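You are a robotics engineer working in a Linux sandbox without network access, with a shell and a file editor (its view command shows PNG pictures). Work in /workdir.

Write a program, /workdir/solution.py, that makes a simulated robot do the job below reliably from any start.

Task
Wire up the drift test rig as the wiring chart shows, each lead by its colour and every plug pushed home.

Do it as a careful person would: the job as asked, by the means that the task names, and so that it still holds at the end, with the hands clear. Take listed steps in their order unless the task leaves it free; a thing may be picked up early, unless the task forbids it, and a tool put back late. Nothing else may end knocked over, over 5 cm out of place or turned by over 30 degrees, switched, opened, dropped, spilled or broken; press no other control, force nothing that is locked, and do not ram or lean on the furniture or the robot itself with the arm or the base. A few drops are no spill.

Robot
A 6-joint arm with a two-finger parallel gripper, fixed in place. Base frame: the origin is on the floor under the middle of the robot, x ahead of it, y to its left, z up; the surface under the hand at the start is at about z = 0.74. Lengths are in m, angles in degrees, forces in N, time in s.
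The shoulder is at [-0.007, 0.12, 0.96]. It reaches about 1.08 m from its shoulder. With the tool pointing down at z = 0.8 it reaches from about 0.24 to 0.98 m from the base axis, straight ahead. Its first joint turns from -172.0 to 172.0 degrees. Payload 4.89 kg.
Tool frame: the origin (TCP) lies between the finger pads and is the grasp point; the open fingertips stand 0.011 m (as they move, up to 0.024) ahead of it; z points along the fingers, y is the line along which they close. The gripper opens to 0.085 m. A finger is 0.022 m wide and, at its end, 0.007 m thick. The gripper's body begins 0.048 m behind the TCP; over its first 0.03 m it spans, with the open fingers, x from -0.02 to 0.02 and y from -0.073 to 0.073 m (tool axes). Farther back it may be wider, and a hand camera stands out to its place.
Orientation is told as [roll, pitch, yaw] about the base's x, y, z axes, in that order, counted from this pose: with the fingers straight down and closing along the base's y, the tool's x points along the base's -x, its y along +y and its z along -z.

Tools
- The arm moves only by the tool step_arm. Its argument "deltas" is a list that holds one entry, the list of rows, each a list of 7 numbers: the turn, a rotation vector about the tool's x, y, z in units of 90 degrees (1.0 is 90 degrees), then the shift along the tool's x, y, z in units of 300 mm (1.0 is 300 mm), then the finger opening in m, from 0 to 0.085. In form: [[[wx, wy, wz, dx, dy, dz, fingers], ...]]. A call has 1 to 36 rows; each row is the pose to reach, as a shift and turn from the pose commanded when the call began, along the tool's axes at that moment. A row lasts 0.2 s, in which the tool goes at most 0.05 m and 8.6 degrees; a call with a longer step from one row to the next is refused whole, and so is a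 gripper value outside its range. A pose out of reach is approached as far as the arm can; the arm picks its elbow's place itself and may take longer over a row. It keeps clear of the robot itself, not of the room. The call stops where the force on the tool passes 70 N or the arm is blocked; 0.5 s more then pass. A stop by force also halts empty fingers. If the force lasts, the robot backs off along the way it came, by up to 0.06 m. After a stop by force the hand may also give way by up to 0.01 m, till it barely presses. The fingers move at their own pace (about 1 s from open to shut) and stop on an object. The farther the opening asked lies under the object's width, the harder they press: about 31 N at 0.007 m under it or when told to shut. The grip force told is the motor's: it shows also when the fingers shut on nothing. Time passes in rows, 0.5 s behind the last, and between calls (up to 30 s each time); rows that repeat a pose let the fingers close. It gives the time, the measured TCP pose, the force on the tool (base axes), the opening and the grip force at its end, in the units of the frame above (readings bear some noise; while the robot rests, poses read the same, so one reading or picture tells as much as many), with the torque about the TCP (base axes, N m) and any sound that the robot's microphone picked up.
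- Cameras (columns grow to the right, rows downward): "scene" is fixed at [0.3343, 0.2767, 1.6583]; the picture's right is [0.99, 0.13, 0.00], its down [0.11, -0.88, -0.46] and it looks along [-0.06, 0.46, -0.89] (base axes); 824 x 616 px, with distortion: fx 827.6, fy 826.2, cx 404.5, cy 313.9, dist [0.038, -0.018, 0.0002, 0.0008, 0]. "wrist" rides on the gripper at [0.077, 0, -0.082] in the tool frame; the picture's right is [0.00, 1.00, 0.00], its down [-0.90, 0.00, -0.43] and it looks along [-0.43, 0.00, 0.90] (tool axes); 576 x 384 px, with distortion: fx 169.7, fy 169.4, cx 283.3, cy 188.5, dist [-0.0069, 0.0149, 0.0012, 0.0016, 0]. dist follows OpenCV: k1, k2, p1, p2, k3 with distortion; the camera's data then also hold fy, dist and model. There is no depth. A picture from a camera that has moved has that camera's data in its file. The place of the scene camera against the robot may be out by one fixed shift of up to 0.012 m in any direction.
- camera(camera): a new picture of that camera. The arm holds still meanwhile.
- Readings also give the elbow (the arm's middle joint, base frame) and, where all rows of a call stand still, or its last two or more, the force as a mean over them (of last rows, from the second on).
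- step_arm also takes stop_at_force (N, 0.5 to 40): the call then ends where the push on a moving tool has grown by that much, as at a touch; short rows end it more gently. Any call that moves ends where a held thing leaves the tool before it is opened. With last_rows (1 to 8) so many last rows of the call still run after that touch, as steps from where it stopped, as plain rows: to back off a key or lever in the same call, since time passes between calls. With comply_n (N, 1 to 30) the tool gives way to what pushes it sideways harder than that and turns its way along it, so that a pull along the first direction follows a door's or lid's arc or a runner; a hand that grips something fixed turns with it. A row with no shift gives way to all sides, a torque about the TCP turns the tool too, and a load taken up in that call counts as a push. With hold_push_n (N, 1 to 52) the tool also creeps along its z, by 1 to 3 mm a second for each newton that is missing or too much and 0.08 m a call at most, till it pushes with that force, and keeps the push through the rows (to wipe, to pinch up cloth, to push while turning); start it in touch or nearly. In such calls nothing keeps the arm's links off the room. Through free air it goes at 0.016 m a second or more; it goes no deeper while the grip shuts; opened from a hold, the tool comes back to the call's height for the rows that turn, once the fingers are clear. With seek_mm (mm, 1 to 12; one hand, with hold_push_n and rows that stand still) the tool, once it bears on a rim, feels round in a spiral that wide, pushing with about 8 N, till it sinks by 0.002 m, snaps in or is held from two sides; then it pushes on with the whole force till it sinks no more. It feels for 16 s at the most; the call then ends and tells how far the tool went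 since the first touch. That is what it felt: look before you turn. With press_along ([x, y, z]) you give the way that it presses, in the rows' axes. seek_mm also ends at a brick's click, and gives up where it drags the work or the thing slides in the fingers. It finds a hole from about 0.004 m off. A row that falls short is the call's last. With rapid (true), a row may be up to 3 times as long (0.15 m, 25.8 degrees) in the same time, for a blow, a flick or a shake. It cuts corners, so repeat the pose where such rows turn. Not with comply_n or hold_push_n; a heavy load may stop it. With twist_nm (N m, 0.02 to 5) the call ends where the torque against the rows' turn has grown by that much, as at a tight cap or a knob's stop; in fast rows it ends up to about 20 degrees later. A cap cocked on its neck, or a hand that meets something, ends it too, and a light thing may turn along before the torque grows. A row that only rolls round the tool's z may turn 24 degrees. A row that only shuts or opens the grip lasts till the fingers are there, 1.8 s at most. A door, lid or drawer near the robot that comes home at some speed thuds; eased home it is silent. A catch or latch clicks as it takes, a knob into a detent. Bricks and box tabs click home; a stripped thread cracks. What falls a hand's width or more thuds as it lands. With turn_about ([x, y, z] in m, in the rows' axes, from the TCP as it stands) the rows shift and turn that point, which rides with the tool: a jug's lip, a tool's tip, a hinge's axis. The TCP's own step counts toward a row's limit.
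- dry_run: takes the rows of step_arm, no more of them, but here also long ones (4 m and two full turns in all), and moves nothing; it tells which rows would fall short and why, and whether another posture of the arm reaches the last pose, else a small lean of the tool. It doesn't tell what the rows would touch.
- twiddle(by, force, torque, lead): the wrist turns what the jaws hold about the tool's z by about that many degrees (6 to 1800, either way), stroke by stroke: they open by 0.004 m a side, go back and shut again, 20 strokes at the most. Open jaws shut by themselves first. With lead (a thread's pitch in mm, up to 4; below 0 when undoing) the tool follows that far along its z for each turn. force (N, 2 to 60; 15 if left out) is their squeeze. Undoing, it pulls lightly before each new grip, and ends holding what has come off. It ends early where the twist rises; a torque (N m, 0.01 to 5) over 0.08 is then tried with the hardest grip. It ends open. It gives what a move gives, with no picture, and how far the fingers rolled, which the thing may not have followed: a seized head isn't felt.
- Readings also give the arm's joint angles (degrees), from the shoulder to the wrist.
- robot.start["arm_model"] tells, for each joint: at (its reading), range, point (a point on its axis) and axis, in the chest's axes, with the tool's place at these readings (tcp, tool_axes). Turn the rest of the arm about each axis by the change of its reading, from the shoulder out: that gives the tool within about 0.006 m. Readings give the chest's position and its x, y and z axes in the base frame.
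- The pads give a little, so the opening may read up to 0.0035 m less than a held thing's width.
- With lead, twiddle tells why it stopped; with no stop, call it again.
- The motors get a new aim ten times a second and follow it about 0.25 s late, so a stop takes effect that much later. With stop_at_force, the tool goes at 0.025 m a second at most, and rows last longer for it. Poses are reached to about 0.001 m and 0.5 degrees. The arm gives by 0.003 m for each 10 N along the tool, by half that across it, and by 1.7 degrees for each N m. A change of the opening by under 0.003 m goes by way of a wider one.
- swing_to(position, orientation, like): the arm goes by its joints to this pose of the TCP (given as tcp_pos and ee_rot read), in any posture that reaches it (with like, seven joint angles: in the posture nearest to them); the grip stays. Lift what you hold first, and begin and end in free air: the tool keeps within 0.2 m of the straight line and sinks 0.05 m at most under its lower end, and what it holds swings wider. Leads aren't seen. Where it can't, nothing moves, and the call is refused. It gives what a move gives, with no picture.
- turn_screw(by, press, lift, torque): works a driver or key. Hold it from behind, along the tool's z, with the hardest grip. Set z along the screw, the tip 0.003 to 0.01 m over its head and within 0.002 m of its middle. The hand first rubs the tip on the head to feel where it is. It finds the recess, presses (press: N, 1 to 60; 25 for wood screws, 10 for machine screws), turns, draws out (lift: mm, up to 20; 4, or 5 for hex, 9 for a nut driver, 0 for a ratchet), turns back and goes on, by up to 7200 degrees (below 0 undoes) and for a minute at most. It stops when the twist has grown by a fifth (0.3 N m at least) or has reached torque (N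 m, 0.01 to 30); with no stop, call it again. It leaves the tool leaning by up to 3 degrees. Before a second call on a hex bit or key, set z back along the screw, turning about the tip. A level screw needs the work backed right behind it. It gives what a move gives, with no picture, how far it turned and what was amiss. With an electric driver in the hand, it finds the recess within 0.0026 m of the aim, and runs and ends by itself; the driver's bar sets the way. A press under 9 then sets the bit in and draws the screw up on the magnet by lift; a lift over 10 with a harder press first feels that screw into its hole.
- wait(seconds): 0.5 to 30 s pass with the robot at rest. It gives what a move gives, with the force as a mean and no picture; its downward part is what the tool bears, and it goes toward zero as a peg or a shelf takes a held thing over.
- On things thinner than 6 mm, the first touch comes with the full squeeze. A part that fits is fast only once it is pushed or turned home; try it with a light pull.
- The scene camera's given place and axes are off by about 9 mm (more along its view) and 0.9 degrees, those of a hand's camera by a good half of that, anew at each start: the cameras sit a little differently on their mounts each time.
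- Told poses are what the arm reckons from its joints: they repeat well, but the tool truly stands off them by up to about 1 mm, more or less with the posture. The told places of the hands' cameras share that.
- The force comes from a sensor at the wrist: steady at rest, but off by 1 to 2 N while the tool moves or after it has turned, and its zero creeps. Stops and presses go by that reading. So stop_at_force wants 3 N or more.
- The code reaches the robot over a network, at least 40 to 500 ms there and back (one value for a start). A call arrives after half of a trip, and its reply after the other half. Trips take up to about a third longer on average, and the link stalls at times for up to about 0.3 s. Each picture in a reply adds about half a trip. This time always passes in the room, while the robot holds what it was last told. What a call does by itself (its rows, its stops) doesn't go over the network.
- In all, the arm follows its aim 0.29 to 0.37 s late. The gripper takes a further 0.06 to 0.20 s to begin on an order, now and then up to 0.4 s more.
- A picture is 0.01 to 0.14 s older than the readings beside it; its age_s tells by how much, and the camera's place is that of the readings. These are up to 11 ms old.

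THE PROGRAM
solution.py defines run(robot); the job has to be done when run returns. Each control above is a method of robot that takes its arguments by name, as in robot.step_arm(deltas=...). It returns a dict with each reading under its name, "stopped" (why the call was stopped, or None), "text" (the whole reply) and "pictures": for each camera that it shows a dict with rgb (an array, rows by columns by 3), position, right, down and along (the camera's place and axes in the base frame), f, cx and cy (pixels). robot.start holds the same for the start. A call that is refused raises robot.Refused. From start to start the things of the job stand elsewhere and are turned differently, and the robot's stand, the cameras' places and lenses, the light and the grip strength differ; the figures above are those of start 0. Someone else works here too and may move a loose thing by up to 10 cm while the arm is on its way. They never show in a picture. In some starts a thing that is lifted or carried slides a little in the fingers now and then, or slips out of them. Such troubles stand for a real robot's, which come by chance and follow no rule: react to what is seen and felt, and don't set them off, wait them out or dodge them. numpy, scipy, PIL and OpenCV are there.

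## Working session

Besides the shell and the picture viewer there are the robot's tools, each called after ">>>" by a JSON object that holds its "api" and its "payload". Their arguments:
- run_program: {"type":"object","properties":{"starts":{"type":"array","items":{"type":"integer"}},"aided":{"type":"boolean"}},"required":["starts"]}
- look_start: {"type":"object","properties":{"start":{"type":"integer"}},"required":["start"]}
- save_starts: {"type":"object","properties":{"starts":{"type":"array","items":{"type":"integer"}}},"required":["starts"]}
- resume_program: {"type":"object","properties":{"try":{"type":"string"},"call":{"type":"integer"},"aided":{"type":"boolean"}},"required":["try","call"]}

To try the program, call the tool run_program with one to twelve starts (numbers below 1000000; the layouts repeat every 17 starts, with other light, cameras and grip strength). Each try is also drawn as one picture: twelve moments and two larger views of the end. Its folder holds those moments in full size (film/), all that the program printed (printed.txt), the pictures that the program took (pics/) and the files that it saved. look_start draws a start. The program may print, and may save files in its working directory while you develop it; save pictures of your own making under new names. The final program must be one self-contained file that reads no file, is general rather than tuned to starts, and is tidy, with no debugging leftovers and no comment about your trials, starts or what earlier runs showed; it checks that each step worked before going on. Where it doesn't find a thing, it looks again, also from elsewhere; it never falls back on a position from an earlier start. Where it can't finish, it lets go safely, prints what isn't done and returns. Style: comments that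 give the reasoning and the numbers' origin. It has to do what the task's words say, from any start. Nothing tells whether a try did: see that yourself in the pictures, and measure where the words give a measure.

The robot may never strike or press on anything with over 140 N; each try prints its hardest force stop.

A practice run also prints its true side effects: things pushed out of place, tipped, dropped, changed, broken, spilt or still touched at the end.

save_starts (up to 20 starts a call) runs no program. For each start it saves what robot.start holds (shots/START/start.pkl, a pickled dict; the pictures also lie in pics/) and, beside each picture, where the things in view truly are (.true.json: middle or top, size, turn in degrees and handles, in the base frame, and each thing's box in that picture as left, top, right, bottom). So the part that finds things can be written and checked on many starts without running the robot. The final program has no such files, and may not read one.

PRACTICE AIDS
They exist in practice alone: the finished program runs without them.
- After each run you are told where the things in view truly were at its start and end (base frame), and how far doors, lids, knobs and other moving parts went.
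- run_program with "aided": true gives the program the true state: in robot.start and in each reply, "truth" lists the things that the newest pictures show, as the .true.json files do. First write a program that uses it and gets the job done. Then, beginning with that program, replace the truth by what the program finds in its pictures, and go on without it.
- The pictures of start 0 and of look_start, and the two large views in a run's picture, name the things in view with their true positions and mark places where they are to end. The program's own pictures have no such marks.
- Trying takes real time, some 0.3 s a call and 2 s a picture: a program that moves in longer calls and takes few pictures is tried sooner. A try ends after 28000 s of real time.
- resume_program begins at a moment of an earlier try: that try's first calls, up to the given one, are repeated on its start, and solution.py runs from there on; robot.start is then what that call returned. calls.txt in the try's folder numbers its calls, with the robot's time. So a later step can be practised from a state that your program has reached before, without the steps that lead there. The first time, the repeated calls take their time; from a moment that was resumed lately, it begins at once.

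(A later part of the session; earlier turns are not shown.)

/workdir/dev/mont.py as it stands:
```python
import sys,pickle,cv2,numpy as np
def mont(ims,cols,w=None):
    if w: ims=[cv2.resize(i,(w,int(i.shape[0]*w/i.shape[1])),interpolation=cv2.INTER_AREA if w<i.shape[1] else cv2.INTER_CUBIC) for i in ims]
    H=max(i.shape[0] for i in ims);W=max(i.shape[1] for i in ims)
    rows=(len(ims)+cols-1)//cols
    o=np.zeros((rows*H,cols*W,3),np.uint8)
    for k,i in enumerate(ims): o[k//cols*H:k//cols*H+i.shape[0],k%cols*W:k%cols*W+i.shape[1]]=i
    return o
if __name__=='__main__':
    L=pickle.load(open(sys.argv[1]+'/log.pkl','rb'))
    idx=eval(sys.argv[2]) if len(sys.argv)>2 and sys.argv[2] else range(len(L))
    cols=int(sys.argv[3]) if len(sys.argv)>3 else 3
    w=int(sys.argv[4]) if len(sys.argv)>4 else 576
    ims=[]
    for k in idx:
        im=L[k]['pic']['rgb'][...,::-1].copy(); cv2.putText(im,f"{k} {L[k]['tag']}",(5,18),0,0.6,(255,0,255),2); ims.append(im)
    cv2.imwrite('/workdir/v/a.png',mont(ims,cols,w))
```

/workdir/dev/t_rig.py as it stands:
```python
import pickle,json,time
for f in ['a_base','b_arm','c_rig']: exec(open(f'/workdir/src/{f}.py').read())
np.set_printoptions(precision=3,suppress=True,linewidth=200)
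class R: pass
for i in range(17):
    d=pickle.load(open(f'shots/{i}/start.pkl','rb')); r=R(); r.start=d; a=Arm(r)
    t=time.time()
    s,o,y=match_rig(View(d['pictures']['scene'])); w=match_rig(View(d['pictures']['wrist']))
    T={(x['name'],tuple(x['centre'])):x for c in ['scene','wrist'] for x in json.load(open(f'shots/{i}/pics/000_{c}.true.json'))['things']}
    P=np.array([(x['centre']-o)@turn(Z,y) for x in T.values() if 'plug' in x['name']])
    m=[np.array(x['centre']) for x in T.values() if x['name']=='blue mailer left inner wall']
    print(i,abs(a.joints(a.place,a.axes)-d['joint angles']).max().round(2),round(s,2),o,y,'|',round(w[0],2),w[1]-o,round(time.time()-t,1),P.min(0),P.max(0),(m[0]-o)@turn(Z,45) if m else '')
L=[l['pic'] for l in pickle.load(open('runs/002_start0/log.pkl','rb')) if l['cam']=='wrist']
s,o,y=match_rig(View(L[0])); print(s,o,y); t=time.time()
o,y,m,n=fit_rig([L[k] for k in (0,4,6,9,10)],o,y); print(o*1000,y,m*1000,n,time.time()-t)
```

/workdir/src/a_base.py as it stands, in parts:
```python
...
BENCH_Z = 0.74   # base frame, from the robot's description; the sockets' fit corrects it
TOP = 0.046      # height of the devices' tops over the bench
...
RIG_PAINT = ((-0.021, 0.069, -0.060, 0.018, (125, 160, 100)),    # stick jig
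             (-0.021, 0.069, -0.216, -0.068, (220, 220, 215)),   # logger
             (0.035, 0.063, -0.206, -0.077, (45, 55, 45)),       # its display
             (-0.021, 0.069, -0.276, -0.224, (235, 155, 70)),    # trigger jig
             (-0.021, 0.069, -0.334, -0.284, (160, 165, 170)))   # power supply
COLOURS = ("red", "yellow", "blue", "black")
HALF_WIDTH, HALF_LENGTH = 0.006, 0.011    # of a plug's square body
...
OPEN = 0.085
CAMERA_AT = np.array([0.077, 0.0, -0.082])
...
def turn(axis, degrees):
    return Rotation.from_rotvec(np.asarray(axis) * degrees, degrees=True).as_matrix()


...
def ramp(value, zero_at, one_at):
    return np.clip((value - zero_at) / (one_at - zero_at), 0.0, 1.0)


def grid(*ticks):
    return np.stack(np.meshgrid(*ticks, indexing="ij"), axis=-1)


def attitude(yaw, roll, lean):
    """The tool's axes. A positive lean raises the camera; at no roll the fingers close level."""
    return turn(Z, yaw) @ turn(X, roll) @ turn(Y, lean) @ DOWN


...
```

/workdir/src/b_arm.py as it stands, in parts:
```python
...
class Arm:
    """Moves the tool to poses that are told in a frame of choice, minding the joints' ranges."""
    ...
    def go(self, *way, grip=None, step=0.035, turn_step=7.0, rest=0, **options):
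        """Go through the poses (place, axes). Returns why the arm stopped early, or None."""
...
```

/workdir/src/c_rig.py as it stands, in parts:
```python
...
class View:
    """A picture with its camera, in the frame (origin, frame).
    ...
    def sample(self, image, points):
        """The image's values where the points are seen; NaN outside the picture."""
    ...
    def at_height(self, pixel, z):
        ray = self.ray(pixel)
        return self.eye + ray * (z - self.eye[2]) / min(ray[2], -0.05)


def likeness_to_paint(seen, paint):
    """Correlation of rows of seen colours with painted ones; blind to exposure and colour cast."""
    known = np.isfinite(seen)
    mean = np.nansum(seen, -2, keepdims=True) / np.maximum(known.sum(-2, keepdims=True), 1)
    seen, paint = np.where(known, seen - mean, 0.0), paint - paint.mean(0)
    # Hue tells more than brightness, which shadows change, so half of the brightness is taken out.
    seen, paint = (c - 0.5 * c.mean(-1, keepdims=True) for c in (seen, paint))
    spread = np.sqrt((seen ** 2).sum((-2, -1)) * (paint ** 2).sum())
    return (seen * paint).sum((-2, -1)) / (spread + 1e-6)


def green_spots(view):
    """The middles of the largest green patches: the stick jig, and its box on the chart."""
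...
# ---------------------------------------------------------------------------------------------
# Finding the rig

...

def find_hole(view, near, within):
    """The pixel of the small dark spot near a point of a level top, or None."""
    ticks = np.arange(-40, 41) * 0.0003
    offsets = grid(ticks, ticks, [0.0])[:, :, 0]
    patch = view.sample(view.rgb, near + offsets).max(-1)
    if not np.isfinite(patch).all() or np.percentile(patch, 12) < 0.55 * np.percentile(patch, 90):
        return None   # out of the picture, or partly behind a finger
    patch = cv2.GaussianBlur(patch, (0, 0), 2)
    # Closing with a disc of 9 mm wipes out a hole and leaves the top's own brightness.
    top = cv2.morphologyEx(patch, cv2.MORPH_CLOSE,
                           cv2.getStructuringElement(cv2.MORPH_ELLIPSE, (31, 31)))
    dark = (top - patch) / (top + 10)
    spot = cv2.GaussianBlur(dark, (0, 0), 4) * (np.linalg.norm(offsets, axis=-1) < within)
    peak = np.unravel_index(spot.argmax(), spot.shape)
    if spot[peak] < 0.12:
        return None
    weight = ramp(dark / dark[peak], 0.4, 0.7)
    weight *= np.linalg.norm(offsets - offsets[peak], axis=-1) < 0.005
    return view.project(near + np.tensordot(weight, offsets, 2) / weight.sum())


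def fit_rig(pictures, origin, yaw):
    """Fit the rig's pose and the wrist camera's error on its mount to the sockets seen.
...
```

View /workdir/v/a.png

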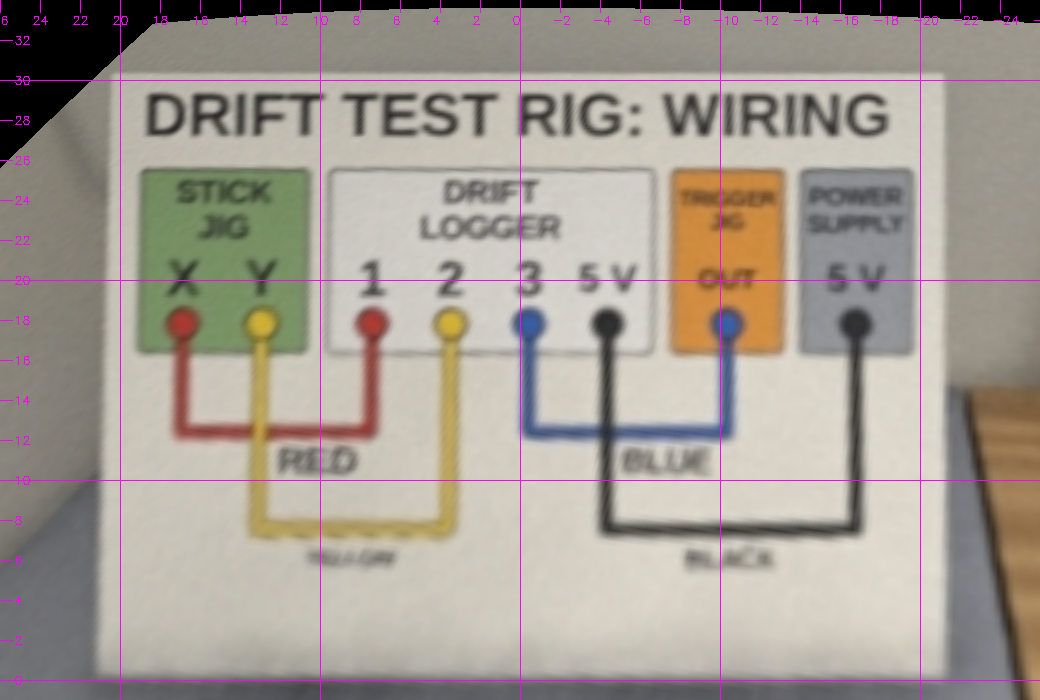

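```bash
cd /workdir; python3 - <<'EOF'
s=open('src/a_base.py').read()
s=s.replace('''COLOURS = ("red"''','''# The chart leans back. Its rectangles run up the sheet, then to the left of the sheet's middle.
CHART_LEAN, CHART_HALF_WIDTH, CHART_HEIGHT = 28.5, 0.21, 0.265
CHART_PAINT = ((0.163, 0.255, 0.106, 0.190, (120, 145, 100)),
               (0.163, 0.255, -0.132, -0.075, (215, 140, 65)),
               (0.163, 0.255, -0.196, -0.140, (145, 145, 150)))
# Its terminals are drawn in the sockets' order, each as a dot in the colour of its lead.
CHART_DOTS = np.array([[0.178, y, 0.0] for y in
                       (0.169, 0.13, 0.074, 0.035, -0.004, -0.044, -0.103, -0.168)])
COLOURS = ("red"''')
open('src/a_base.py','w').write(s)
s=open('src/c_rig.py').read()
i=s.index('# Finding the rig'); j=s.index('def find_hole')
s=s[:i]+'''# Finding the rig and the chart

def painted(points, rectangles, ground):
    paint = np.full(points.shape, ground)
    for x0, x1, y0, y1, colour in rectangles:
        paint[np.all((points[:, :2] > (x0, y0)) & (points[:, :2] < (x1, y1)), axis=1)] = colour
    return paint


def match_paint(view, points, paint, greens, floor):
    """Lay a painted thing that stands at the height floor over each green patch of a picture.

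    greens are points of the thing where such a patch's middle may lie.
    Returns the best (likeness, origin, yaw).
    """
    def best_of(poses):
        laid = np.array([(points - green) @ turn(Z, yaw).T + (x, y, z) for x, y, yaw in poses])
        scores = likeness_to_paint(view.sample(view.rgb, laid), paint)
        return scores.max(), poses[scores.argmax()]

    found = [(0.0, np.zeros(3), 0.0)]
    moves = grid(*[(-1, 0, 1)] * 3).reshape(-1, 3)
    for spot, green in itertools.product(green_spots(view), greens):
        *middle, z = view.at_height(spot, floor + green[2])
        score, pose = best_of(np.array([(*middle, yaw) for yaw in range(-180, 180, 4)]))
        for size in np.repeat([8, 4, 2, 1, 0.5], 3):
            score, pose = best_of(pose + size * moves * (0.002, 0.002, 0.5))
        origin = np.r_[pose[:2], floor + green[2]] - turn(Z, pose[2]) @ green
        found.append((score, origin, pose[2]))
    return max(found, key=lambda match: match[0])


def match_rig(view):
    points = grid(np.arange(-0.0285, 0.078, 0.005), np.arange(-0.3425, 0.03, 0.005), [TOP])
    points = points.reshape(-1, 3)
    # From a low camera the green patch is mostly the stick jig's front.
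    greens = np.array([[0.024, -0.021, 0.04], [0.005, -0.021, 0.035]])
    return match_paint(view, points, painted(points, RIG_PAINT, 110.0), greens, BENCH_Z)


def read_chart(view, white):
    """The chart's origin and yaw, and the colour of each of its terminals (None if unclear)."""
    sheet = turn(Y, CHART_LEAN - 90).T
    flat = grid(np.arange(0.1455, 0.27, 0.005), np.arange(-0.2025, 0.205, 0.005), [0.0])
    flat = flat.reshape(-1, 3)
    score, origin, yaw = match_paint(view, flat @ sheet, painted(flat, CHART_PAINT, 210.0),
                                     [(0.21, 0.148, 0.0) @ sheet], 0.0)
    within_dot = grid(*[(-0.002, 0, 0.002)] * 2, [0.0]).reshape(-1, 3)
    dots = origin + (CHART_DOTS[:, None] + within_dot) @ sheet @ turn(Z, yaw).T
    seen = view.sample(view.rgb, dots) / white
    votes = np.array([likeness(seen, colour).mean(1) for colour in COLOURS]).T
    return origin, yaw, [COLOURS[vote.argmax()] if score > 0.5 and vote.max() > 0.3 else None
                         for vote in votes]


'''+s[j:]
s=s.replace('''def likeness_to_paint''','''def likeness(rgb, colour):
    """How much white-balanced pixels look like a lead of that colour, from 0 to 1."""
    red, green, blue = np.moveaxis(rgb, -1, 0)
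    warmth = (red - blue) / (red + 15)
    # Green's place between blue and red is about 0 for the red lead, 0.5 for the orange jig and
    # for wood, and 0.8 for the yellow lead; shade and grey blur leave it as it is.
    hue = (green - blue) / np.maximum(red - blue, 1)
    if colour == "red":
        return ramp(warmth, 0.1, 0.6) * ramp(hue, 0.38, 0.18)
    if colour == "yellow":
        return ramp(warmth, 0.12, 0.62) * ramp(hue, 0.58, 0.72) * ramp(hue, 1.25, 0.95)
    if colour == "blue":
        return ramp((blue - red) / (blue + 15), 0.12, 0.55)
    bright = rgb.max(-1)
    return ramp(bright, 150, 35) * ramp((bright - rgb.min(-1)) / (bright + 25), 0.4, 0.2)


def likeness_to_paint''')
open('src/c_rig.py','w').write(s)
EOF
cat > dev/hook.py <<'EOF'

import pickle as _pk, builtins as _bi, time as _tm, sys as _sys
_out=open('out.txt','w')
def print(*a): _bi.print(*a,file=_out,flush=True)
np.set_printoptions(precision=4,suppress=True,linewidth=200)
class _Proxy:
    def __init__(s,r): s._r=r; s.log=[]; s.n=0; s.last=r.start; s.pics=0
    def __getattr__(s,k):
        f=getattr(s._r,k)
        if k in('start','Refused'): return f
        def g(**kw):
            o=f(**kw); s.n+=1
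            fr=_sys._getframe(1); names=[]
            while fr and fr.f_code.co_name!='run' and len(names)<6: names.append(fr.f_code.co_name); fr=fr.f_back
            tag='<'.join(n for n in names if n not in('go','shift','<listcomp>','picture','view'))
            if k=='camera':
                c=kw['camera']; s.log.append(dict(tag=tag[:30],cam=c,pic=o['pictures'][c],n=s.n,truth=o.get('truth'),o={a:b for a,b in s.last.items() if a not in('pictures','truth')}))
                print(f'   . #{s.n} pic {len(s.log)-1} {c} {tag}')
            else:
                s.last=o
                odd={a:b for a,b in o.items() if a not in ['stopped','text','time_s','tcp_pos','ee_rot','contact_force','wrist_torque','gripper_width','finger_force','joint angles','elbow',"joints allow a turn about the tool's z of",'chest position','chest axes','truth','pictures','mean force'] and not a.startswith('stopped')}
                print(f"   {'!' if odd or o['stopped'] else '.'} #{s.n} t={o['time_s']} {tag}",o['tcp_pos'],o['ee_rot'],'F',o['contact_force'],'w',o['gripper_width'],o['finger_force'],'q7',o['joint angles'][6],(o['stopped'] or '')[:70],odd or '')
            return o
        return g
_run=run
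def run(robot):
    p=_Proxy(robot); t=_tm.time()
    try: _run(p)
    finally:
        print('real',round(_tm.time()-t),'cpu',round(_tm.process_time())); _pk.dump(p.log,open('log.pkl','wb'))
EOF
cat > dev/e4.py <<'EOF'
def run(robot):
    a=Arm(robot)
    s,o,y=match_rig(View(robot.start['pictures']['scene'])); print(s,o,y)
    a.origin,a.frame=o,turn(Z,y)
    P=[]
    def look(c,yaw,lean):
        R=attitude(yaw,0,lean); a.go((np.array(c)-R@CAMERA_AT,R),grip=OPEN); P.append(robot.camera(camera='wrist')['pictures']['wrist'])
    look((-0.13,-0.155,0.30),0,0)
    s,o,y=match_rig(View(P[0])); print(s,o,y)
    a.origin,a.frame=o,turn(Z,y)
    look((-0.14,-0.29,0.22),0,0)
    look((-0.14,-0.155,0.22),0,0)
    look((-0.14,-0.02,0.22),0,0)
    look((-0.15,-0.155,0.15),0,-30)
    look((-0.05,-0.155,0.24),80,0)
    look((-0.04,-0.155,0.19),160,40)
    look((-0.05,-0.14,0.29),165,65)
    o,y,m,n=fit_rig(P,o,y); print(o,y,m,n)
    _pk.dump((o,y,m),open('cal.pkl','wb'))
EOF
python3 dev/t_rig.py | sed -n '4,5p;11p'; cat src/a_base.py src/b_arm.py src/c_rig.py dev/e4.py dev/hook.py > solution.py
```

```text
3 0.08 0.7 [0.314 0.78  0.74 ] 44.5 | 0.44 [ 0.006 -0.002  0.   ] 0.9 [-0.192 -0.308  0.006] [-0.087  0.006  0.006] 
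4 0.07 0.58 [0.508 0.853 0.74 ] 39.0 | 0.26 [-0.308  0.182  0.   ] 0.6 [-0.169 -0.402  0.006] [-0.108 -0.042  0.006] 
10 0.06 0.65 [0.33  0.854 0.74 ] 43.0 | 0.0 [-0.33  -0.854 -0.74 ] 0.4 [-0.176 -0.358  0.006] [-0.11  -0.002  0.006] 
```

>>> {"api": "run_program", "payload": {"starts": [3,4,9,11,13,16,23,27], "aided": true}}

```text
start 3: the program ran to its end; ended at 21 s after 16 calls; force stops 0; side effects: none; picture: runs/006_start3/film.png
truly, at the start (base frame, m): red lead middle [0.253, 0.54, 0.743]; red plug middle [0.29, 0.605, 0.746], turned -48.0 degrees; red plug middle [0.321, 0.57, 0.746], turned -48.0 degrees; yellow lead middle [0.368, 0.38, 0.743]; yellow plug middle [0.365, 0.455, 0.746], turned -15.0 degrees; yellow plug middle [0.409, 0.442, 0.746], turned -15.0 degrees; blue lead middle [0.19, 0.603, 0.743]; blue plug middle [0.2, 0.677, 0.746], turned -26.0 degrees; blue plug middle [0.242, 0.657, 0.746], turned -26.0 degrees; black lead middle [0.381, 0.489, 0.743]; black plug middle [0.413, 0.542, 0.746], turned -32.0 degrees; black plug middle [0.451, 0.517, 0.746], turned -32.0 degrees; door lever middle [-0.13, 0.679, 1.021], turned to -0.0 degrees (shut 0.0, open 40.0); door middle [-0.334, 0.475, 0.999], turned to -0.0 degrees (shut 0.0, open 100.0)
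truly, at the end (base frame, m): red lead middle [0.253, 0.54, 0.743]; red plug middle [0.29, 0.605, 0.746], turned -48.0 degrees; red plug middle [0.321, 0.57, 0.746], turned -48.0 degrees; yellow lead middle [0.368, 0.38, 0.743]; yellow plug middle [0.365, 0.455, 0.746], turned -15.0 degrees; yellow plug middle [0.409, 0.442, 0.746], turned -15.0 degrees; blue lead middle [0.19, 0.603, 0.743]; blue plug middle [0.2, 0.677, 0.746], turned -26.0 degrees; blue plug middle [0.242, 0.657, 0.746], turned -26.0 degrees; black lead middle [0.381, 0.489, 0.743]; black plug middle [0.413, 0.542, 0.746], turned -32.0 degrees; black plug middle [0.451, 0.517, 0.746], turned -32.0 degrees; wiring chart middle [0.506, 0.858, 0.873], turned -49.0 degrees; blue mailer left inner wall middle [0.535, 0.392, 0.741], turned to -0.0 degrees (shut 90.0, open 0.0); blue mailer left wall top middle [0.562, 0.365, 0.741], turned to -0.0 degrees (shut 90.0, open 0.0); blue mailer left outer wall middle [0.59, 0.338, 0.741], turned to -0.0 degrees (shut 90.0, open 0.0)
truly, parts that move: door lever turns from 0 (shut) to 40 (open) degrees: -0 at the start, -0 to -0 on the way, -0 at the end; door turns from 0 (shut) to 100 (open) degrees: -0 at the start, -0 to -0 on the way, -0 at the end; blue mailer left inner wall turns from 90 (shut) to 0 (open) degrees: -0 at the start, -0 to -0 on the way, -0 at the end; blue mailer left wall top turns from 90 (shut) to 0 (open) degrees: -0 at the start, -0 to -0 on the way, -0 at the end; blue mailer left outer wall turns from 90 (shut) to 0 (open) degrees: -0 at the start, -0 to -0 on the way, -0 at the end; blue mailer left back ear turns from 90 (shut) to 0 (open) degrees: 0 at the start, 0 to 0 on the way, 0 at the end; blue mailer left lid wing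 turns from 90 (shut) to 0 (open) degrees: 0 at the start, 0 to 0 on the way, 0 at the end

start 4: the program ran to its end; ended at 23 s after 16 calls; force stops 0; side effects: none; picture: runs/006_start4/film.png
truly, at the start (base frame, m): red lead middle [0.444, 0.567, 0.743]; red plug middle [0.501, 0.614, 0.746], turned -68.0 degrees; red plug middle [0.518, 0.572, 0.746], turned -68.0 degrees; yellow lead middle [0.599, 0.451, 0.743]; yellow plug middle [0.648, 0.508, 0.746], turned -59.0 degrees; yellow plug middle [0.672, 0.468, 0.746], turned -59.0 degrees; blue lead middle [0.37, 0.691, 0.743]; blue plug middle [0.43, 0.736, 0.746], turned -71.0 degrees; blue plug middle [0.444, 0.692, 0.746], turned -71.0 degrees; black lead middle [0.518, 0.479, 0.743]; black plug middle [0.551, 0.544, 0.746], turned -45.0 degrees; black plug middle [0.584, 0.511, 0.746], turned -45.0 degrees; door lever middle [0.082, 0.679, 1.021], turned to -0.0 degrees (shut 0.0, open 40.0); door middle [-0.122, 0.475, 0.999], turned to 0.0 degrees (shut 0.0, open 100.0)
truly, at the end (base frame, m): red lead middle [0.444, 0.567, 0.743]; red plug middle [0.501, 0.614, 0.746], turned -68.0 degrees; red plug middle [0.518, 0.572, 0.746], turned -68.0 degrees; yellow lead middle [0.599, 0.451, 0.743]; yellow plug middle [0.648, 0.508, 0.746], turned -59.0 degrees; yellow plug middle [0.672, 0.468, 0.746], turned -59.0 degrees; blue lead middle [0.37, 0.691, 0.743]; blue plug middle [0.43, 0.736, 0.746], turned -71.0 degrees; blue plug middle [0.444, 0.692, 0.746], turned -71.0 degrees; black lead middle [0.518, 0.479, 0.743]; black plug middle [0.551, 0.544, 0.746], turned -45.0 degrees; black plug middle [0.584, 0.511, 0.746], turned -45.0 degrees; wiring chart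 middle [0.77, 0.826, 0.873], turned -45.0 degrees; blue mailer left inner wall middle [0.748, 0.392, 0.741], turned to -0.0 degrees (shut 90.0, open 0.0); blue mailer left wall top middle [0.774, 0.365, 0.741], turned to -0.0 degrees (shut 90.0, open 0.0); blue mailer left outer wall middle [0.802, 0.338, 0.741], turned to -0.0 degrees (shut 90.0, open 0.0)
truly, parts that move: door lever turns from 0 (shut) to 40 (open) degrees: -0 at the start, -0 to -0 on the way, -0 at the end; door turns from 0 (shut) to 100 (open) degrees: 0 at the start, 0 to 0 on the way, 0 at the end; blue mailer left inner wall turns from 90 (shut) to 0 (open) degrees: -0 at the start, -0 to -0 on the way, -0 at the end; blue mailer left wall top turns from 90 (shut) to 0 (open) degrees: -0 at the start, -0 to -0 on the way, -0 at the end; blue mailer left outer wall turns from 90 (shut) to 0 (open) degrees: -0 at the start, -0 to -0 on the way, -0 at the end; blue mailer left back ear turns from 90 (shut) to 0 (open) degrees: 0 at the start, 0 to 0 on the way, 0 at the end

start 9: the program ran to its end; ended at 26 s after 16 calls; force stops 0; side effects: none; picture: runs/006_start9/film.png
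truly, at the start (base frame, m): red lead middle [0.32, 0.611, 0.743]; red plug middle [0.358, 0.675, 0.746], turned -48.0 degrees; red plug middle [0.389, 0.641, 0.746], turned -48.0 degrees; yellow lead middle [0.373, 0.429, 0.742]; yellow plug middle [0.405, 0.497, 0.746], turned -43.0 degrees; yellow plug middle [0.438, 0.466, 0.746], turned -43.0 degrees; blue lead middle [0.207, 0.674, 0.743]; blue plug middle [0.258, 0.729, 0.746], turned -60.0 degrees; blue plug middle [0.28, 0.689, 0.746], turned -60.0 degrees; black lead middle [0.406, 0.531, 0.743]; black plug middle [0.44, 0.588, 0.746], turned -38.0 degrees; black plug middle [0.476, 0.56, 0.746], turned -38.0 degrees; door lever middle [-0.094, 0.715, 1.021], turned to -0.0 degrees (shut 0.0, open 40.0); door middle [-0.298, 0.51, 0.999], turned to 0.0 degrees (shut 0.0, open 100.0)
truly, at the end (base frame, m): red lead middle [0.32, 0.611, 0.743]; red plug middle [0.358, 0.675, 0.746], turned -48.0 degrees; red plug middle [0.389, 0.641, 0.746], turned -48.0 degrees; yellow lead middle [0.373, 0.429, 0.742]; yellow plug middle [0.405, 0.497, 0.746], turned -43.0 degrees; yellow plug middle [0.438, 0.466, 0.746], turned -43.0 degrees; blue lead middle [0.207, 0.674, 0.743]; blue plug middle [0.258, 0.729, 0.746], turned -60.0 degrees; blue plug middle [0.28, 0.689, 0.746], turned -60.0 degrees; black lead middle [0.406, 0.531, 0.743]; black plug middle [0.44, 0.588, 0.746], turned -38.0 degrees; black plug middle [0.476, 0.56, 0.746], turned -38.0 degrees; wiring chart middle [0.557, 0.878, 0.873], turned -43.0 degrees; blue mailer left inner wall middle [0.571, 0.428, 0.741], turned to -0.0 degrees (shut 90.0, open 0.0); blue mailer left wall top middle [0.598, 0.401, 0.741], turned to -0.0 degrees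 (shut 90.0, open 0.0); blue mailer left outer wall middle [0.625, 0.373, 0.741], turned to -0.0 degrees (shut 90.0, open 0.0)
truly, parts that move: door lever turns from 0 (shut) to 40 (open) degrees: -0 at the start, -0 to -0 on the way, -0 at the end; door turns from 0 (shut) to 100 (open) degrees: 0 at the start, 0 to 0 on the way, 0 at the end; blue mailer left inner wall turns from 90 (shut) to 0 (open) degrees: -0 at the start, -0 to -0 on the way, -0 at the end; blue mailer left front ear turns from 90 (shut) to 0 (open) degrees: -0 at the start, -0 to -0 on the way, -0 at the end; blue mailer left wall top turns from 90 (shut) to 0 (open) degrees: -0 at the start, -0 to -0 on the way, -0 at the end; blue mailer left outer wall turns from 90 (shut) to 0 (open) degrees: -0 at the start, -0 to -0 on the way, -0 at the end; blue mailer left back ear turns from 90 (shut) to 0 (open) degrees: 0 at the start, 0 to 0 on the way, 0 at the end; blue mailer left lid wing turns from 90 (shut) to 0 (open) degrees: 0 at the start, 0 to 0 on the way, 0 at the end

start 11: the program ran to its end; ended at 20 s after 16 calls; force stops 0; side effects: none; picture: runs/006_start11/film.png
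truly, at the start (base frame, m): red lead middle [0.415, 0.553, 0.743]; red plug middle [0.445, 0.621, 0.746], turned -42.0 degrees; red plug middle [0.48, 0.591, 0.746], turned -42.0 degrees; yellow lead middle [0.48, 0.425, 0.743]; yellow plug middle [0.536, 0.475, 0.746], turned -66.0 degrees; yellow plug middle [0.554, 0.433, 0.746], turned -66.0 degrees; blue lead middle [0.288, 0.64, 0.743]; blue plug middle [0.341, 0.693, 0.746], turned -62.0 degrees; blue plug middle [0.362, 0.652, 0.746], turned -62.0 degrees; black lead middle [0.509, 0.488, 0.743]; black plug middle [0.538, 0.545, 0.746], turned -31.0 degrees; black plug middle [0.578, 0.521, 0.746], turned -31.0 degrees; door lever middle [0.012, 0.679, 1.021], turned to -0.0 degrees (shut 0.0, open 40.0)
truly, at the end (base frame, m): red lead middle [0.415, 0.553, 0.743]; red plug middle [0.445, 0.621, 0.746], turned -42.0 degrees; red plug middle [0.48, 0.591, 0.746], turned -42.0 degrees; yellow lead middle [0.48, 0.425, 0.743]; yellow plug middle [0.536, 0.475, 0.746], turned -66.0 degrees; yellow plug middle [0.554, 0.433, 0.746], turned -66.0 degrees; black lead middle [0.509, 0.488, 0.743]; black plug middle [0.538, 0.545, 0.746], turned -31.0 degrees; black plug middle [0.578, 0.521, 0.746], turned -31.0 degrees; wiring chart middle [0.679, 0.826, 0.873], turned -48.0 degrees; blue mailer left inner wall middle [0.677, 0.392, 0.741], turned to -0.0 degrees (shut 90.0, open 0.0); blue mailer left wall top middle [0.704, 0.365, 0.741], turned to -0.0 degrees (shut 90.0, open 0.0); blue mailer left outer wall middle [0.731, 0.338, 0.741], turned to -0.0 degrees (shut 90.0, open 0.0); blue mailer left back ear middle [0.803, 0.387, 0.741], turned to 0.0 degrees (shut 90.0, open 0.0); blue mailer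 left lid wing middle [0.867, 0.445, 0.741], turned to 0.0 degrees (shut 90.0, open 0.0); blue mailer left front ear middle [0.682, 0.266, 0.741], turned to -0.0 degrees (shut 90.0, open 0.0)
truly, parts that move: door lever turns from 0 (shut) to 40 (open) degrees: -0 at the start, -0 to -0 on the way, -0 at the end; blue mailer left inner wall turns from 90 (shut) to 0 (open) degrees: -0 at the start, -0 to -0 on the way, -0 at the end; blue mailer left wall top turns from 90 (shut) to 0 (open) degrees: -0 at the start, -0 to -0 on the way, -0 at the end; blue mailer left outer wall turns from 90 (shut) to 0 (open) degrees: -0 at the start, -0 to -0 on the way, -0 at the end; blue mailer left back ear turns from 90 (shut) to 0 (open) degrees: 0 at the start, 0 to 0 on the way, 0 at the end; blue mailer left lid wing turns from 90 (shut) to 0 (open) degrees: 0 at the start, 0 to 0 on the way, 0 at the end; blue mailer left front ear turns from 90 (shut) to 0 (open) degrees: -0 at the start, -0 to -0 on the way, -0 at the end

start 13: the program ran to its end; ended at 24 s after 16 calls; force stops 0; side effects: none; picture: runs/006_start13/film.png
truly, at the start (base frame, m): red lead middle [0.41, 0.511, 0.743]; red plug middle [0.455, 0.57, 0.746], turned -54.0 degrees; red plug middle [0.48, 0.532, 0.746], turned -55.0 degrees; yellow lead middle [0.57, 0.4, 0.743]; yellow plug middle [0.604, 0.467, 0.746], turned -45.0 degrees; yellow plug middle [0.636, 0.434, 0.746], turned -45.0 degrees; blue lead middle [0.395, 0.576, 0.743]; blue plug middle [0.389, 0.65, 0.746], turned -14.0 degrees; blue plug middle [0.434, 0.64, 0.746], turned -13.0 degrees; black lead middle [0.528, 0.441, 0.743]; black plug middle [0.532, 0.513, 0.746], turned -22.0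 degrees; black plug middle [0.575, 0.496, 0.746], turned -22.0 degrees; blue mailer left front ear middle [0.718, 0.231, 0.741], turned to -0.0 degrees (shut 90.0, open 0.0); blue mailer front wall middle [0.793, 0.154, 0.741], turned to 0.0 degrees (shut 90.0, open 0.0); blue mailer left outer wall middle [0.766, 0.303, 0.741], turned to -0.0 degrees (shut 90.0, open 0.0); blue mailer left wall top middle [0.739, 0.33, 0.741], turned to -0.0 degrees (shut 90.0, open 0.0)
truly, at the end (base frame, m): red lead middle [0.41, 0.511, 0.743]; red plug middle [0.455, 0.57, 0.746], turned -54.0 degrees; red plug middle [0.48, 0.532, 0.746], turned -55.0 degrees; yellow lead middle [0.57, 0.4, 0.743]; yellow plug middle [0.604, 0.467, 0.746], turned -45.0 degrees; yellow plug middle [0.636, 0.434, 0.746], turned -45.0 degrees; blue lead middle [0.395, 0.576, 0.743]; blue plug middle [0.389, 0.65, 0.746], turned -14.0 degrees; blue plug middle [0.434, 0.64, 0.746], turned -13.0 degrees; black lead middle [0.528, 0.441, 0.743]; black plug middle [0.532, 0.513, 0.746], turned -22.0 degrees; black plug middle [0.575, 0.496, 0.746], turned -22.0 degrees; wiring chart middle [0.704, 0.805, 0.873], turned -41.0 degrees; blue mailer left inner wall middle [0.712, 0.357, 0.741], turned to -0.0 degrees (shut 90.0, open 0.0); blue mailer left wall top middle [0.739, 0.33, 0.741], turned to -0.0 degrees (shut 90.0, open 0.0); blue mailer left outer wall middle [0.766, 0.303, 0.741], turned to -0.0 degrees (shut 90.0, open 0.0)
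truly, parts that move: blue mailer left front ear turns from 90 (shut) to 0 (open) degrees: -0 at the start, -0 to -0 on the way, -0 at the end; blue mailer front wall turns from 90 (shut) to 0 (open) degrees: 0 at the start, 0 to 0 on the way, 0 at the end; blue mailer left outer wall turns from 90 (shut) to 0 (open) degrees: -0 at the start, -0 to -0 on the way, -0 at the end; blue mailer left wall top turns from 90 (shut) to 0 (open) degrees: -0 at the start, -0 to -0 on the way, -0 at the end; blue mailer left inner wall turns from 90 (shut) to 0 (open) degrees: -0 at the start, -0 to -0 on the way, -0 at the end; blue mailer left back ear turns from 90 (shut) to 0 (open) degrees: 0 at the start, 0 to 0 on the way, 0 at the end; blue mailer left lid wing turns from 90 (shut) to 0 (open) degrees: 0 at the start, 0 to 0 on the way, 0 at the end

start 16: the program ran to its end; ended at 19 s after 16 calls; force stops 0; side effects: none; picture: runs/006_start16/film.png
truly, at the start (base frame, m): red lead middle [0.379, 0.53, 0.743]; red plug middle [0.409, 0.598, 0.746], turned -41.0 degrees; red plug middle [0.443, 0.568, 0.746], turned -41.0 degrees; yellow lead middle [0.519, 0.406, 0.743]; yellow plug middle [0.544, 0.476, 0.746], turned -38.0 degrees; yellow plug middle [0.581, 0.448, 0.746], turned -38.0 degrees; blue lead middle [0.275, 0.643, 0.743]; blue plug middle [0.306, 0.711, 0.746], turned -42.0 degrees; blue plug middle [0.34, 0.68, 0.746], turned -42.0 degrees; black lead middle [0.402, 0.447, 0.743]; black plug middle [0.447, 0.504, 0.746], turned -57.0 degrees; black plug middle [0.472, 0.466, 0.746], turned -57.0 degrees; blue mailer left inner wall middle [0.641, 0.357, 0.741], turned to -0.0 degrees (shut 90.0, open 0.0); blue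 mailer left wall top middle [0.668, 0.33, 0.741], turned to -0.0 degrees (shut 90.0, open 0.0); blue mailer left outer wall middle [0.696, 0.303, 0.741], turned to -0.0 degrees (shut 90.0, open 0.0); blue mailer left front ear middle [0.647, 0.231, 0.741], turned to -0.0 degrees (shut 90.0, open 0.0)
truly, at the end (base frame, m): red lead middle [0.379, 0.53, 0.743]; red plug middle [0.443, 0.568, 0.746], turned -41.0 degrees; yellow lead middle [0.519, 0.406, 0.743]; yellow plug middle [0.544, 0.476, 0.746], turned -38.0 degrees; yellow plug middle [0.581, 0.448, 0.746], turned -38.0 degrees; blue lead middle [0.275, 0.643, 0.743]; black lead middle [0.402, 0.447, 0.743]; black plug middle [0.447, 0.504, 0.746], turned -57.0 degrees; black plug middle [0.472, 0.466, 0.746], turned -57.0 degrees; wiring chart middle [0.648, 0.799, 0.873], turned -43.0 degrees; blue mailer left inner wall middle [0.641, 0.357, 0.741], turned to -0.0 degrees (shut 90.0, open 0.0); blue mailer left wall top middle [0.668, 0.33, 0.741], turned to -0.0 degrees (shut 90.0, open 0.0); blue mailer left outer wall middle [0.696, 0.303, 0.741], turned to -0.0 degrees (shut 90.0, open 0.0); blue mailer left back ear middle [0.768, 0.352, 0.741], turned to 0.0 degrees (shut 90.0, open 0.0); blue mailer left lid wing middle [0.832, 0.409, 0.741], turned to 0.0 degrees (shut 90.0, open 0.0); blue mailer left front ear middle [0.647, 0.231, 0.741], turned to -0.0 degrees (shut 90.0, open 0.0)
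truly, parts that move: blue mailer left inner wall turns from 90 (shut) to 0 (open) degrees: -0 at the start, -0 to -0 on the way, -0 at the end; blue mailer left wall top turns from 90 (shut) to 0 (open) degrees: -0 at the start, -0 to -0 on the way, -0 at the end; blue mailer left outer wall turns from 90 (shut) to 0 (open) degrees: -0 at the start, -0 to -0 on the way, -0 at the end; blue mailer left front ear turns from 90 (shut) to 0 (open) degrees: -0 at the start, -0 to -0 on the way, -0 at the end; blue mailer left back ear turns from 90 (shut) to 0 (open) degrees: 0 at the start, 0 to 0 on the way, 0 at the end; door lever turns from 0 (shut) to 40 (open) degrees: -0 at the start, -0 to -0 on the way, -0 at the end; blue mailer left lid wing turns from 90 (shut) to 0 (open) degrees: 0 at the start, 0 to 0 on the way, 0 at the end

start 23: the program crashed; ended at 5 s after 3 calls; force stops 0; side effects: none; picture: runs/006_start23/film.png
truly, at the start (base frame, m): red lead middle [0.296, 0.611, 0.743]; red plug middle [0.325, 0.68, 0.746], turned -40.0 degrees; red plug middle [0.36, 0.65, 0.746], turned -40.0 degrees; yellow lead middle [0.434, 0.412, 0.743]; yellow plug middle [0.424, 0.487, 0.746], turned -10.0 degrees; yellow plug middle [0.469, 0.478, 0.746], turned -10.0 degrees; blue lead middle [0.204, 0.65, 0.743]; blue plug middle [0.229, 0.72, 0.746], turned -38.0 degrees; blue plug middle [0.266, 0.692, 0.746], turned -38.0 degrees; black lead middle [0.353, 0.52, 0.743]; black plug middle [0.359, 0.592, 0.746], turned -23.0 degrees; black plug middle [0.401, 0.574, 0.746], turned -23.0 degrees; door lever middle [-0.094, 0.715, 1.021], turned to -0.0 degrees (shut 0.0, open 40.0); door middle [-0.298, 0.511, 0.999], turned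 to 0.0 degrees (shut 0.0, open 100.0)
truly, at the end (base frame, m): red lead middle [0.296, 0.611, 0.743]; red plug middle [0.325, 0.68, 0.746], turned -40.0 degrees; red plug middle [0.36, 0.65, 0.746], turned -40.0 degrees; yellow lead middle [0.434, 0.412, 0.743]; yellow plug middle [0.424, 0.487, 0.746], turned -10.0 degrees; yellow plug middle [0.469, 0.478, 0.746], turned -10.0 degrees; blue lead middle [0.204, 0.65, 0.743]; blue plug middle [0.229, 0.72, 0.746], turned -38.0 degrees; blue plug middle [0.266, 0.692, 0.746], turned -38.0 degrees; black lead middle [0.353, 0.52, 0.743]; black plug middle [0.359, 0.592, 0.746], turned -23.0 degrees; black plug middle [0.401, 0.574, 0.746], turned -23.0 degrees; wiring chart middle [0.575, 0.882, 0.873], turned -45.0 degrees; blue mailer left inner wall middle [0.571, 0.428, 0.741], turned to -0.0 degrees (shut 90.0, open 0.0); blue mailer left wall top middle [0.598, 0.401, 0.741], turned to -0.0 degrees (shut 90.0, open 0.0); blue mailer left outer wall middle [0.625, 0.373, 0.741], turned to -0.0 degrees (shut 90.0, open 0.0)
truly, parts that move: door lever turns from 0 (shut) to 40 (open) degrees: -0 at the start, -0 to -0 on the way, -0 at the end; door turns from 0 (shut) to 100 (open) degrees: 0 at the start, 0 to 0 on the way, 0 at the end; blue mailer left inner wall turns from 90 (shut) to 0 (open) degrees: -0 at the start, -0 to -0 on the way, -0 at the end; blue mailer left wall top turns from 90 (shut) to 0 (open) degrees: -0 at the start, -0 to -0 on the way, -0 at the end; blue mailer left outer wall turns from 90 (shut) to 0 (open) degrees: -0 at the start, -0 to -0 on the way, -0 at the end
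Traceback (most recent call last):
  File "solution.py", line 453, in run
    try: _run(p)
         ~~~~^^^
  File "solution.py", line 417, in run
    look((-0.14,-0.29,0.22),0,0)
    ~~~~^^^^^^^^^^^^^^^^^^^^^^^^
  File "solution.py", line 413, in look
    R=attitude(yaw,0,lean); a.go((np.array(c)-R@CAMERA_AT,R),grip=OPEN); P.append(robot.camera(camera='wrist')['pictures']['wrist'])
                            ~~~~^^^^^^^^^^^^^^^^^^^^^^^^^^^^^^^^^^^^^^^
  File "solution.py", line 196, in go
    self.reading = self.robot.step_arm(deltas=[deltas], **options)
                   ~~~~~~~~~~~~~~~~~~~^^^^^^^^^^^^^^^^^^^^^^^^^^^^
  File "solution.py", line 437, in g
    o=f(**kw); s.n+=1
Refused: row 30 steps farther than a row can; nothing moved

start 27: the program ran to its end; ended at 23 s after 16 calls; force stops 0; side effects: none; picture: runs/006_start27/film.png
truly, at the start (base frame, m): red lead middle [0.311, 0.583, 0.743]; red plug middle [0.334, 0.654, 0.746], turned -36.0 degrees; red plug middle [0.372, 0.627, 0.746], turned -36.0 degrees; yellow lead middle [0.403, 0.43, 0.743]; yellow plug middle [0.416, 0.503, 0.746], turned -27.0 degrees; yellow plug middle [0.457, 0.482, 0.746], turned -27.0 degrees; blue lead middle [0.213, 0.698, 0.743]; blue plug middle [0.241, 0.767, 0.746], turned -40.0 degrees; blue plug middle [0.276, 0.738, 0.746], turned -39.0 degrees; black lead middle [0.373, 0.544, 0.743]; black plug middle [0.408, 0.608, 0.746], turned -47.0 degrees; black plug middle [0.439, 0.575, 0.746], turned -47.0 degrees; door lever middle [-0.094, 0.715, 1.021], turned to -0.0 degrees (shut 0.0, open 40.0); door middle [-0.298, 0.511, 0.999], turned to 0.0 degrees (shut 0.0, open 100.0)
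truly, at the end (base frame, m): red lead middle [0.311, 0.583, 0.743]; red plug middle [0.334, 0.654, 0.746], turned -36.0 degrees; red plug middle [0.372, 0.627, 0.746], turned -36.0 degrees; yellow lead middle [0.403, 0.43, 0.743]; yellow plug middle [0.416, 0.503, 0.746], turned -27.0 degrees; yellow plug middle [0.457, 0.482, 0.746], turned -27.0 degrees; blue lead middle [0.213, 0.698, 0.743]; blue plug middle [0.241, 0.767, 0.746], turned -40.0 degrees; blue plug middle [0.276, 0.738, 0.746], turned -39.0 degrees; black lead middle [0.373, 0.544, 0.743]; black plug middle [0.408, 0.608, 0.746], turned -47.0 degrees; black plug middle [0.439, 0.575, 0.746], turned -47.0 degrees; wiring chart middle [0.543, 0.898, 0.873], turned -46.0 degrees; blue mailer left inner wall middle [0.571, 0.428, 0.741], turned to -0.0 degrees (shut 90.0, open 0.0); blue mailer left wall top middle [0.598, 0.401, 0.741], turned to -0.0 degrees (shut 90.0, open 0.0); blue mailer left outer wall middle [0.625, 0.373, 0.741], turned to -0.0 degrees (shut 90.0, open 0.0)
truly, parts that move: door lever turns from 0 (shut) to 40 (open) degrees: -0 at the start, -0 to -0 on the way, -0 at the end; door turns from 0 (shut) to 100 (open) degrees: 0 at the start, 0 to 0 on the way, 0 at the end; blue mailer left inner wall turns from 90 (shut) to 0 (open) degrees: -0 at the start, -0 to -0 on the way, -0 at the end; blue mailer left wall top turns from 90 (shut) to 0 (open) degrees: -0 at the start, -0 to -0 on the way, -0 at the end; blue mailer left outer wall turns from 90 (shut) to 0 (open) degrees: -0 at the start, -0 to -0 on the way, -0 at the end; blue mailer left back ear turns from 90 (shut) to 0 (open) degrees: 0 at the start, 0 to 0 on the way, 0 at the end
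```

```bash
cd /workdir; cat runs/006_start23/out.txt; for s in 3 4 9 11 13 16 27; do grep -v '^   \.' runs/006_start$s/out.txt | cut -c1-200| tail -n +2; done; python3 -c "
import pickle,cv2,sys; sys.path.insert(0,'dev')
from mont import *
ims=[pickle.load(open(f'runs/006_start{s}/log.pkl','rb'))[k]['pic']['rgb'][:270,:,::-1] for s,k in [(23,0),(3,2),(4,2),(9,2),(11,2),(13,2),(16,2),(27,2),(11,6)]]
cv2.imwrite('v/a.png',mont(ims,3))"
```

```text
0.6449729149644026 [0.3545 0.8485 0.74  ] 43.5
   . #1 t=4.6 look [0.4234, 0.6993, 0.9588] [0.2, 0.2, 43.5] F [-1.2, 1.2, -1.0] w 0.0852 0.1 q7 9.2  
   . #2 pic 0 wrist look
0.0 [0. 0. 0.] 0.0
real 5 cpu 1
0.8347010685581127 [0.3045 0.7676 0.74  ] 44.5
[0.3065 0.7609 0.7397] 45.05731274975704 [-0.0046 -0.0002 -0.003   0.008  -0.0025 -0.0002] [8, 7, 6, 6, 8, 6, 8, 4]
real 26 cpu 2
0.8184750575260333 [0.5164 0.7623 0.74  ] 44.5
[0.5184 0.7618 0.7396] 45.04990773768542 [ 0.0045  0.0033 -0.002   0.0062 -0.0092  0.002 ] [8, 7, 6, 7, 8, 6, 8, 4]
real 28 cpu 2
0.7843497846436401 [0.3374 0.7949 0.74  ] 45.25
[0.3422 0.7968 0.7408] 44.972333049496015 [ 0.0011  0.002  -0.0081  0.0002 -0.003   0.0029] [8, 7, 6, 6, 8, 6, 8, 4]
real 34 cpu 2
0.8115083885807806 [0.4378 0.7558 0.74  ] 45.25
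[0.4473 0.7604 0.7397] 45.03021172354436 [-0.0014  0.0058 -0.0014 -0.0038 -0.0033  0.0109] [8, 6, 6, 6, 8, 6, 8, 4]
real 25 cpu 2
0.7978107492399112 [0.4817 0.7243 0.74  ] 44.25
[0.4837 0.7257 0.7407] 44.99928157980226 [-0.002   0.0015 -0.0019 -0.0036  0.0074  0.0041] [8, 6, 6, 7, 8, 6, 8, 4]
real 32 cpu 2
0.8023473824747626 [0.4152 0.727  0.74  ] 44.25
[0.4125 0.7259 0.74  ] 44.97657248249905 [ 0.0021  0.0012  0.0015  0.0061 -0.     -0.0006] [8, 7, 6, 7, 8, 6, 8, 4]
real 28 cpu 2
0.7935302164233234 [0.3455 0.7948 0.74  ] 44.5
[0.3427 0.7957 0.7394] 44.90939093675219 [ 0.0039 -0.0018 -0.011   0.0044  0.0021  0.0013] [8, 7, 6, 7, 8, 6, 8, 5]
real 30 cpu 2
```

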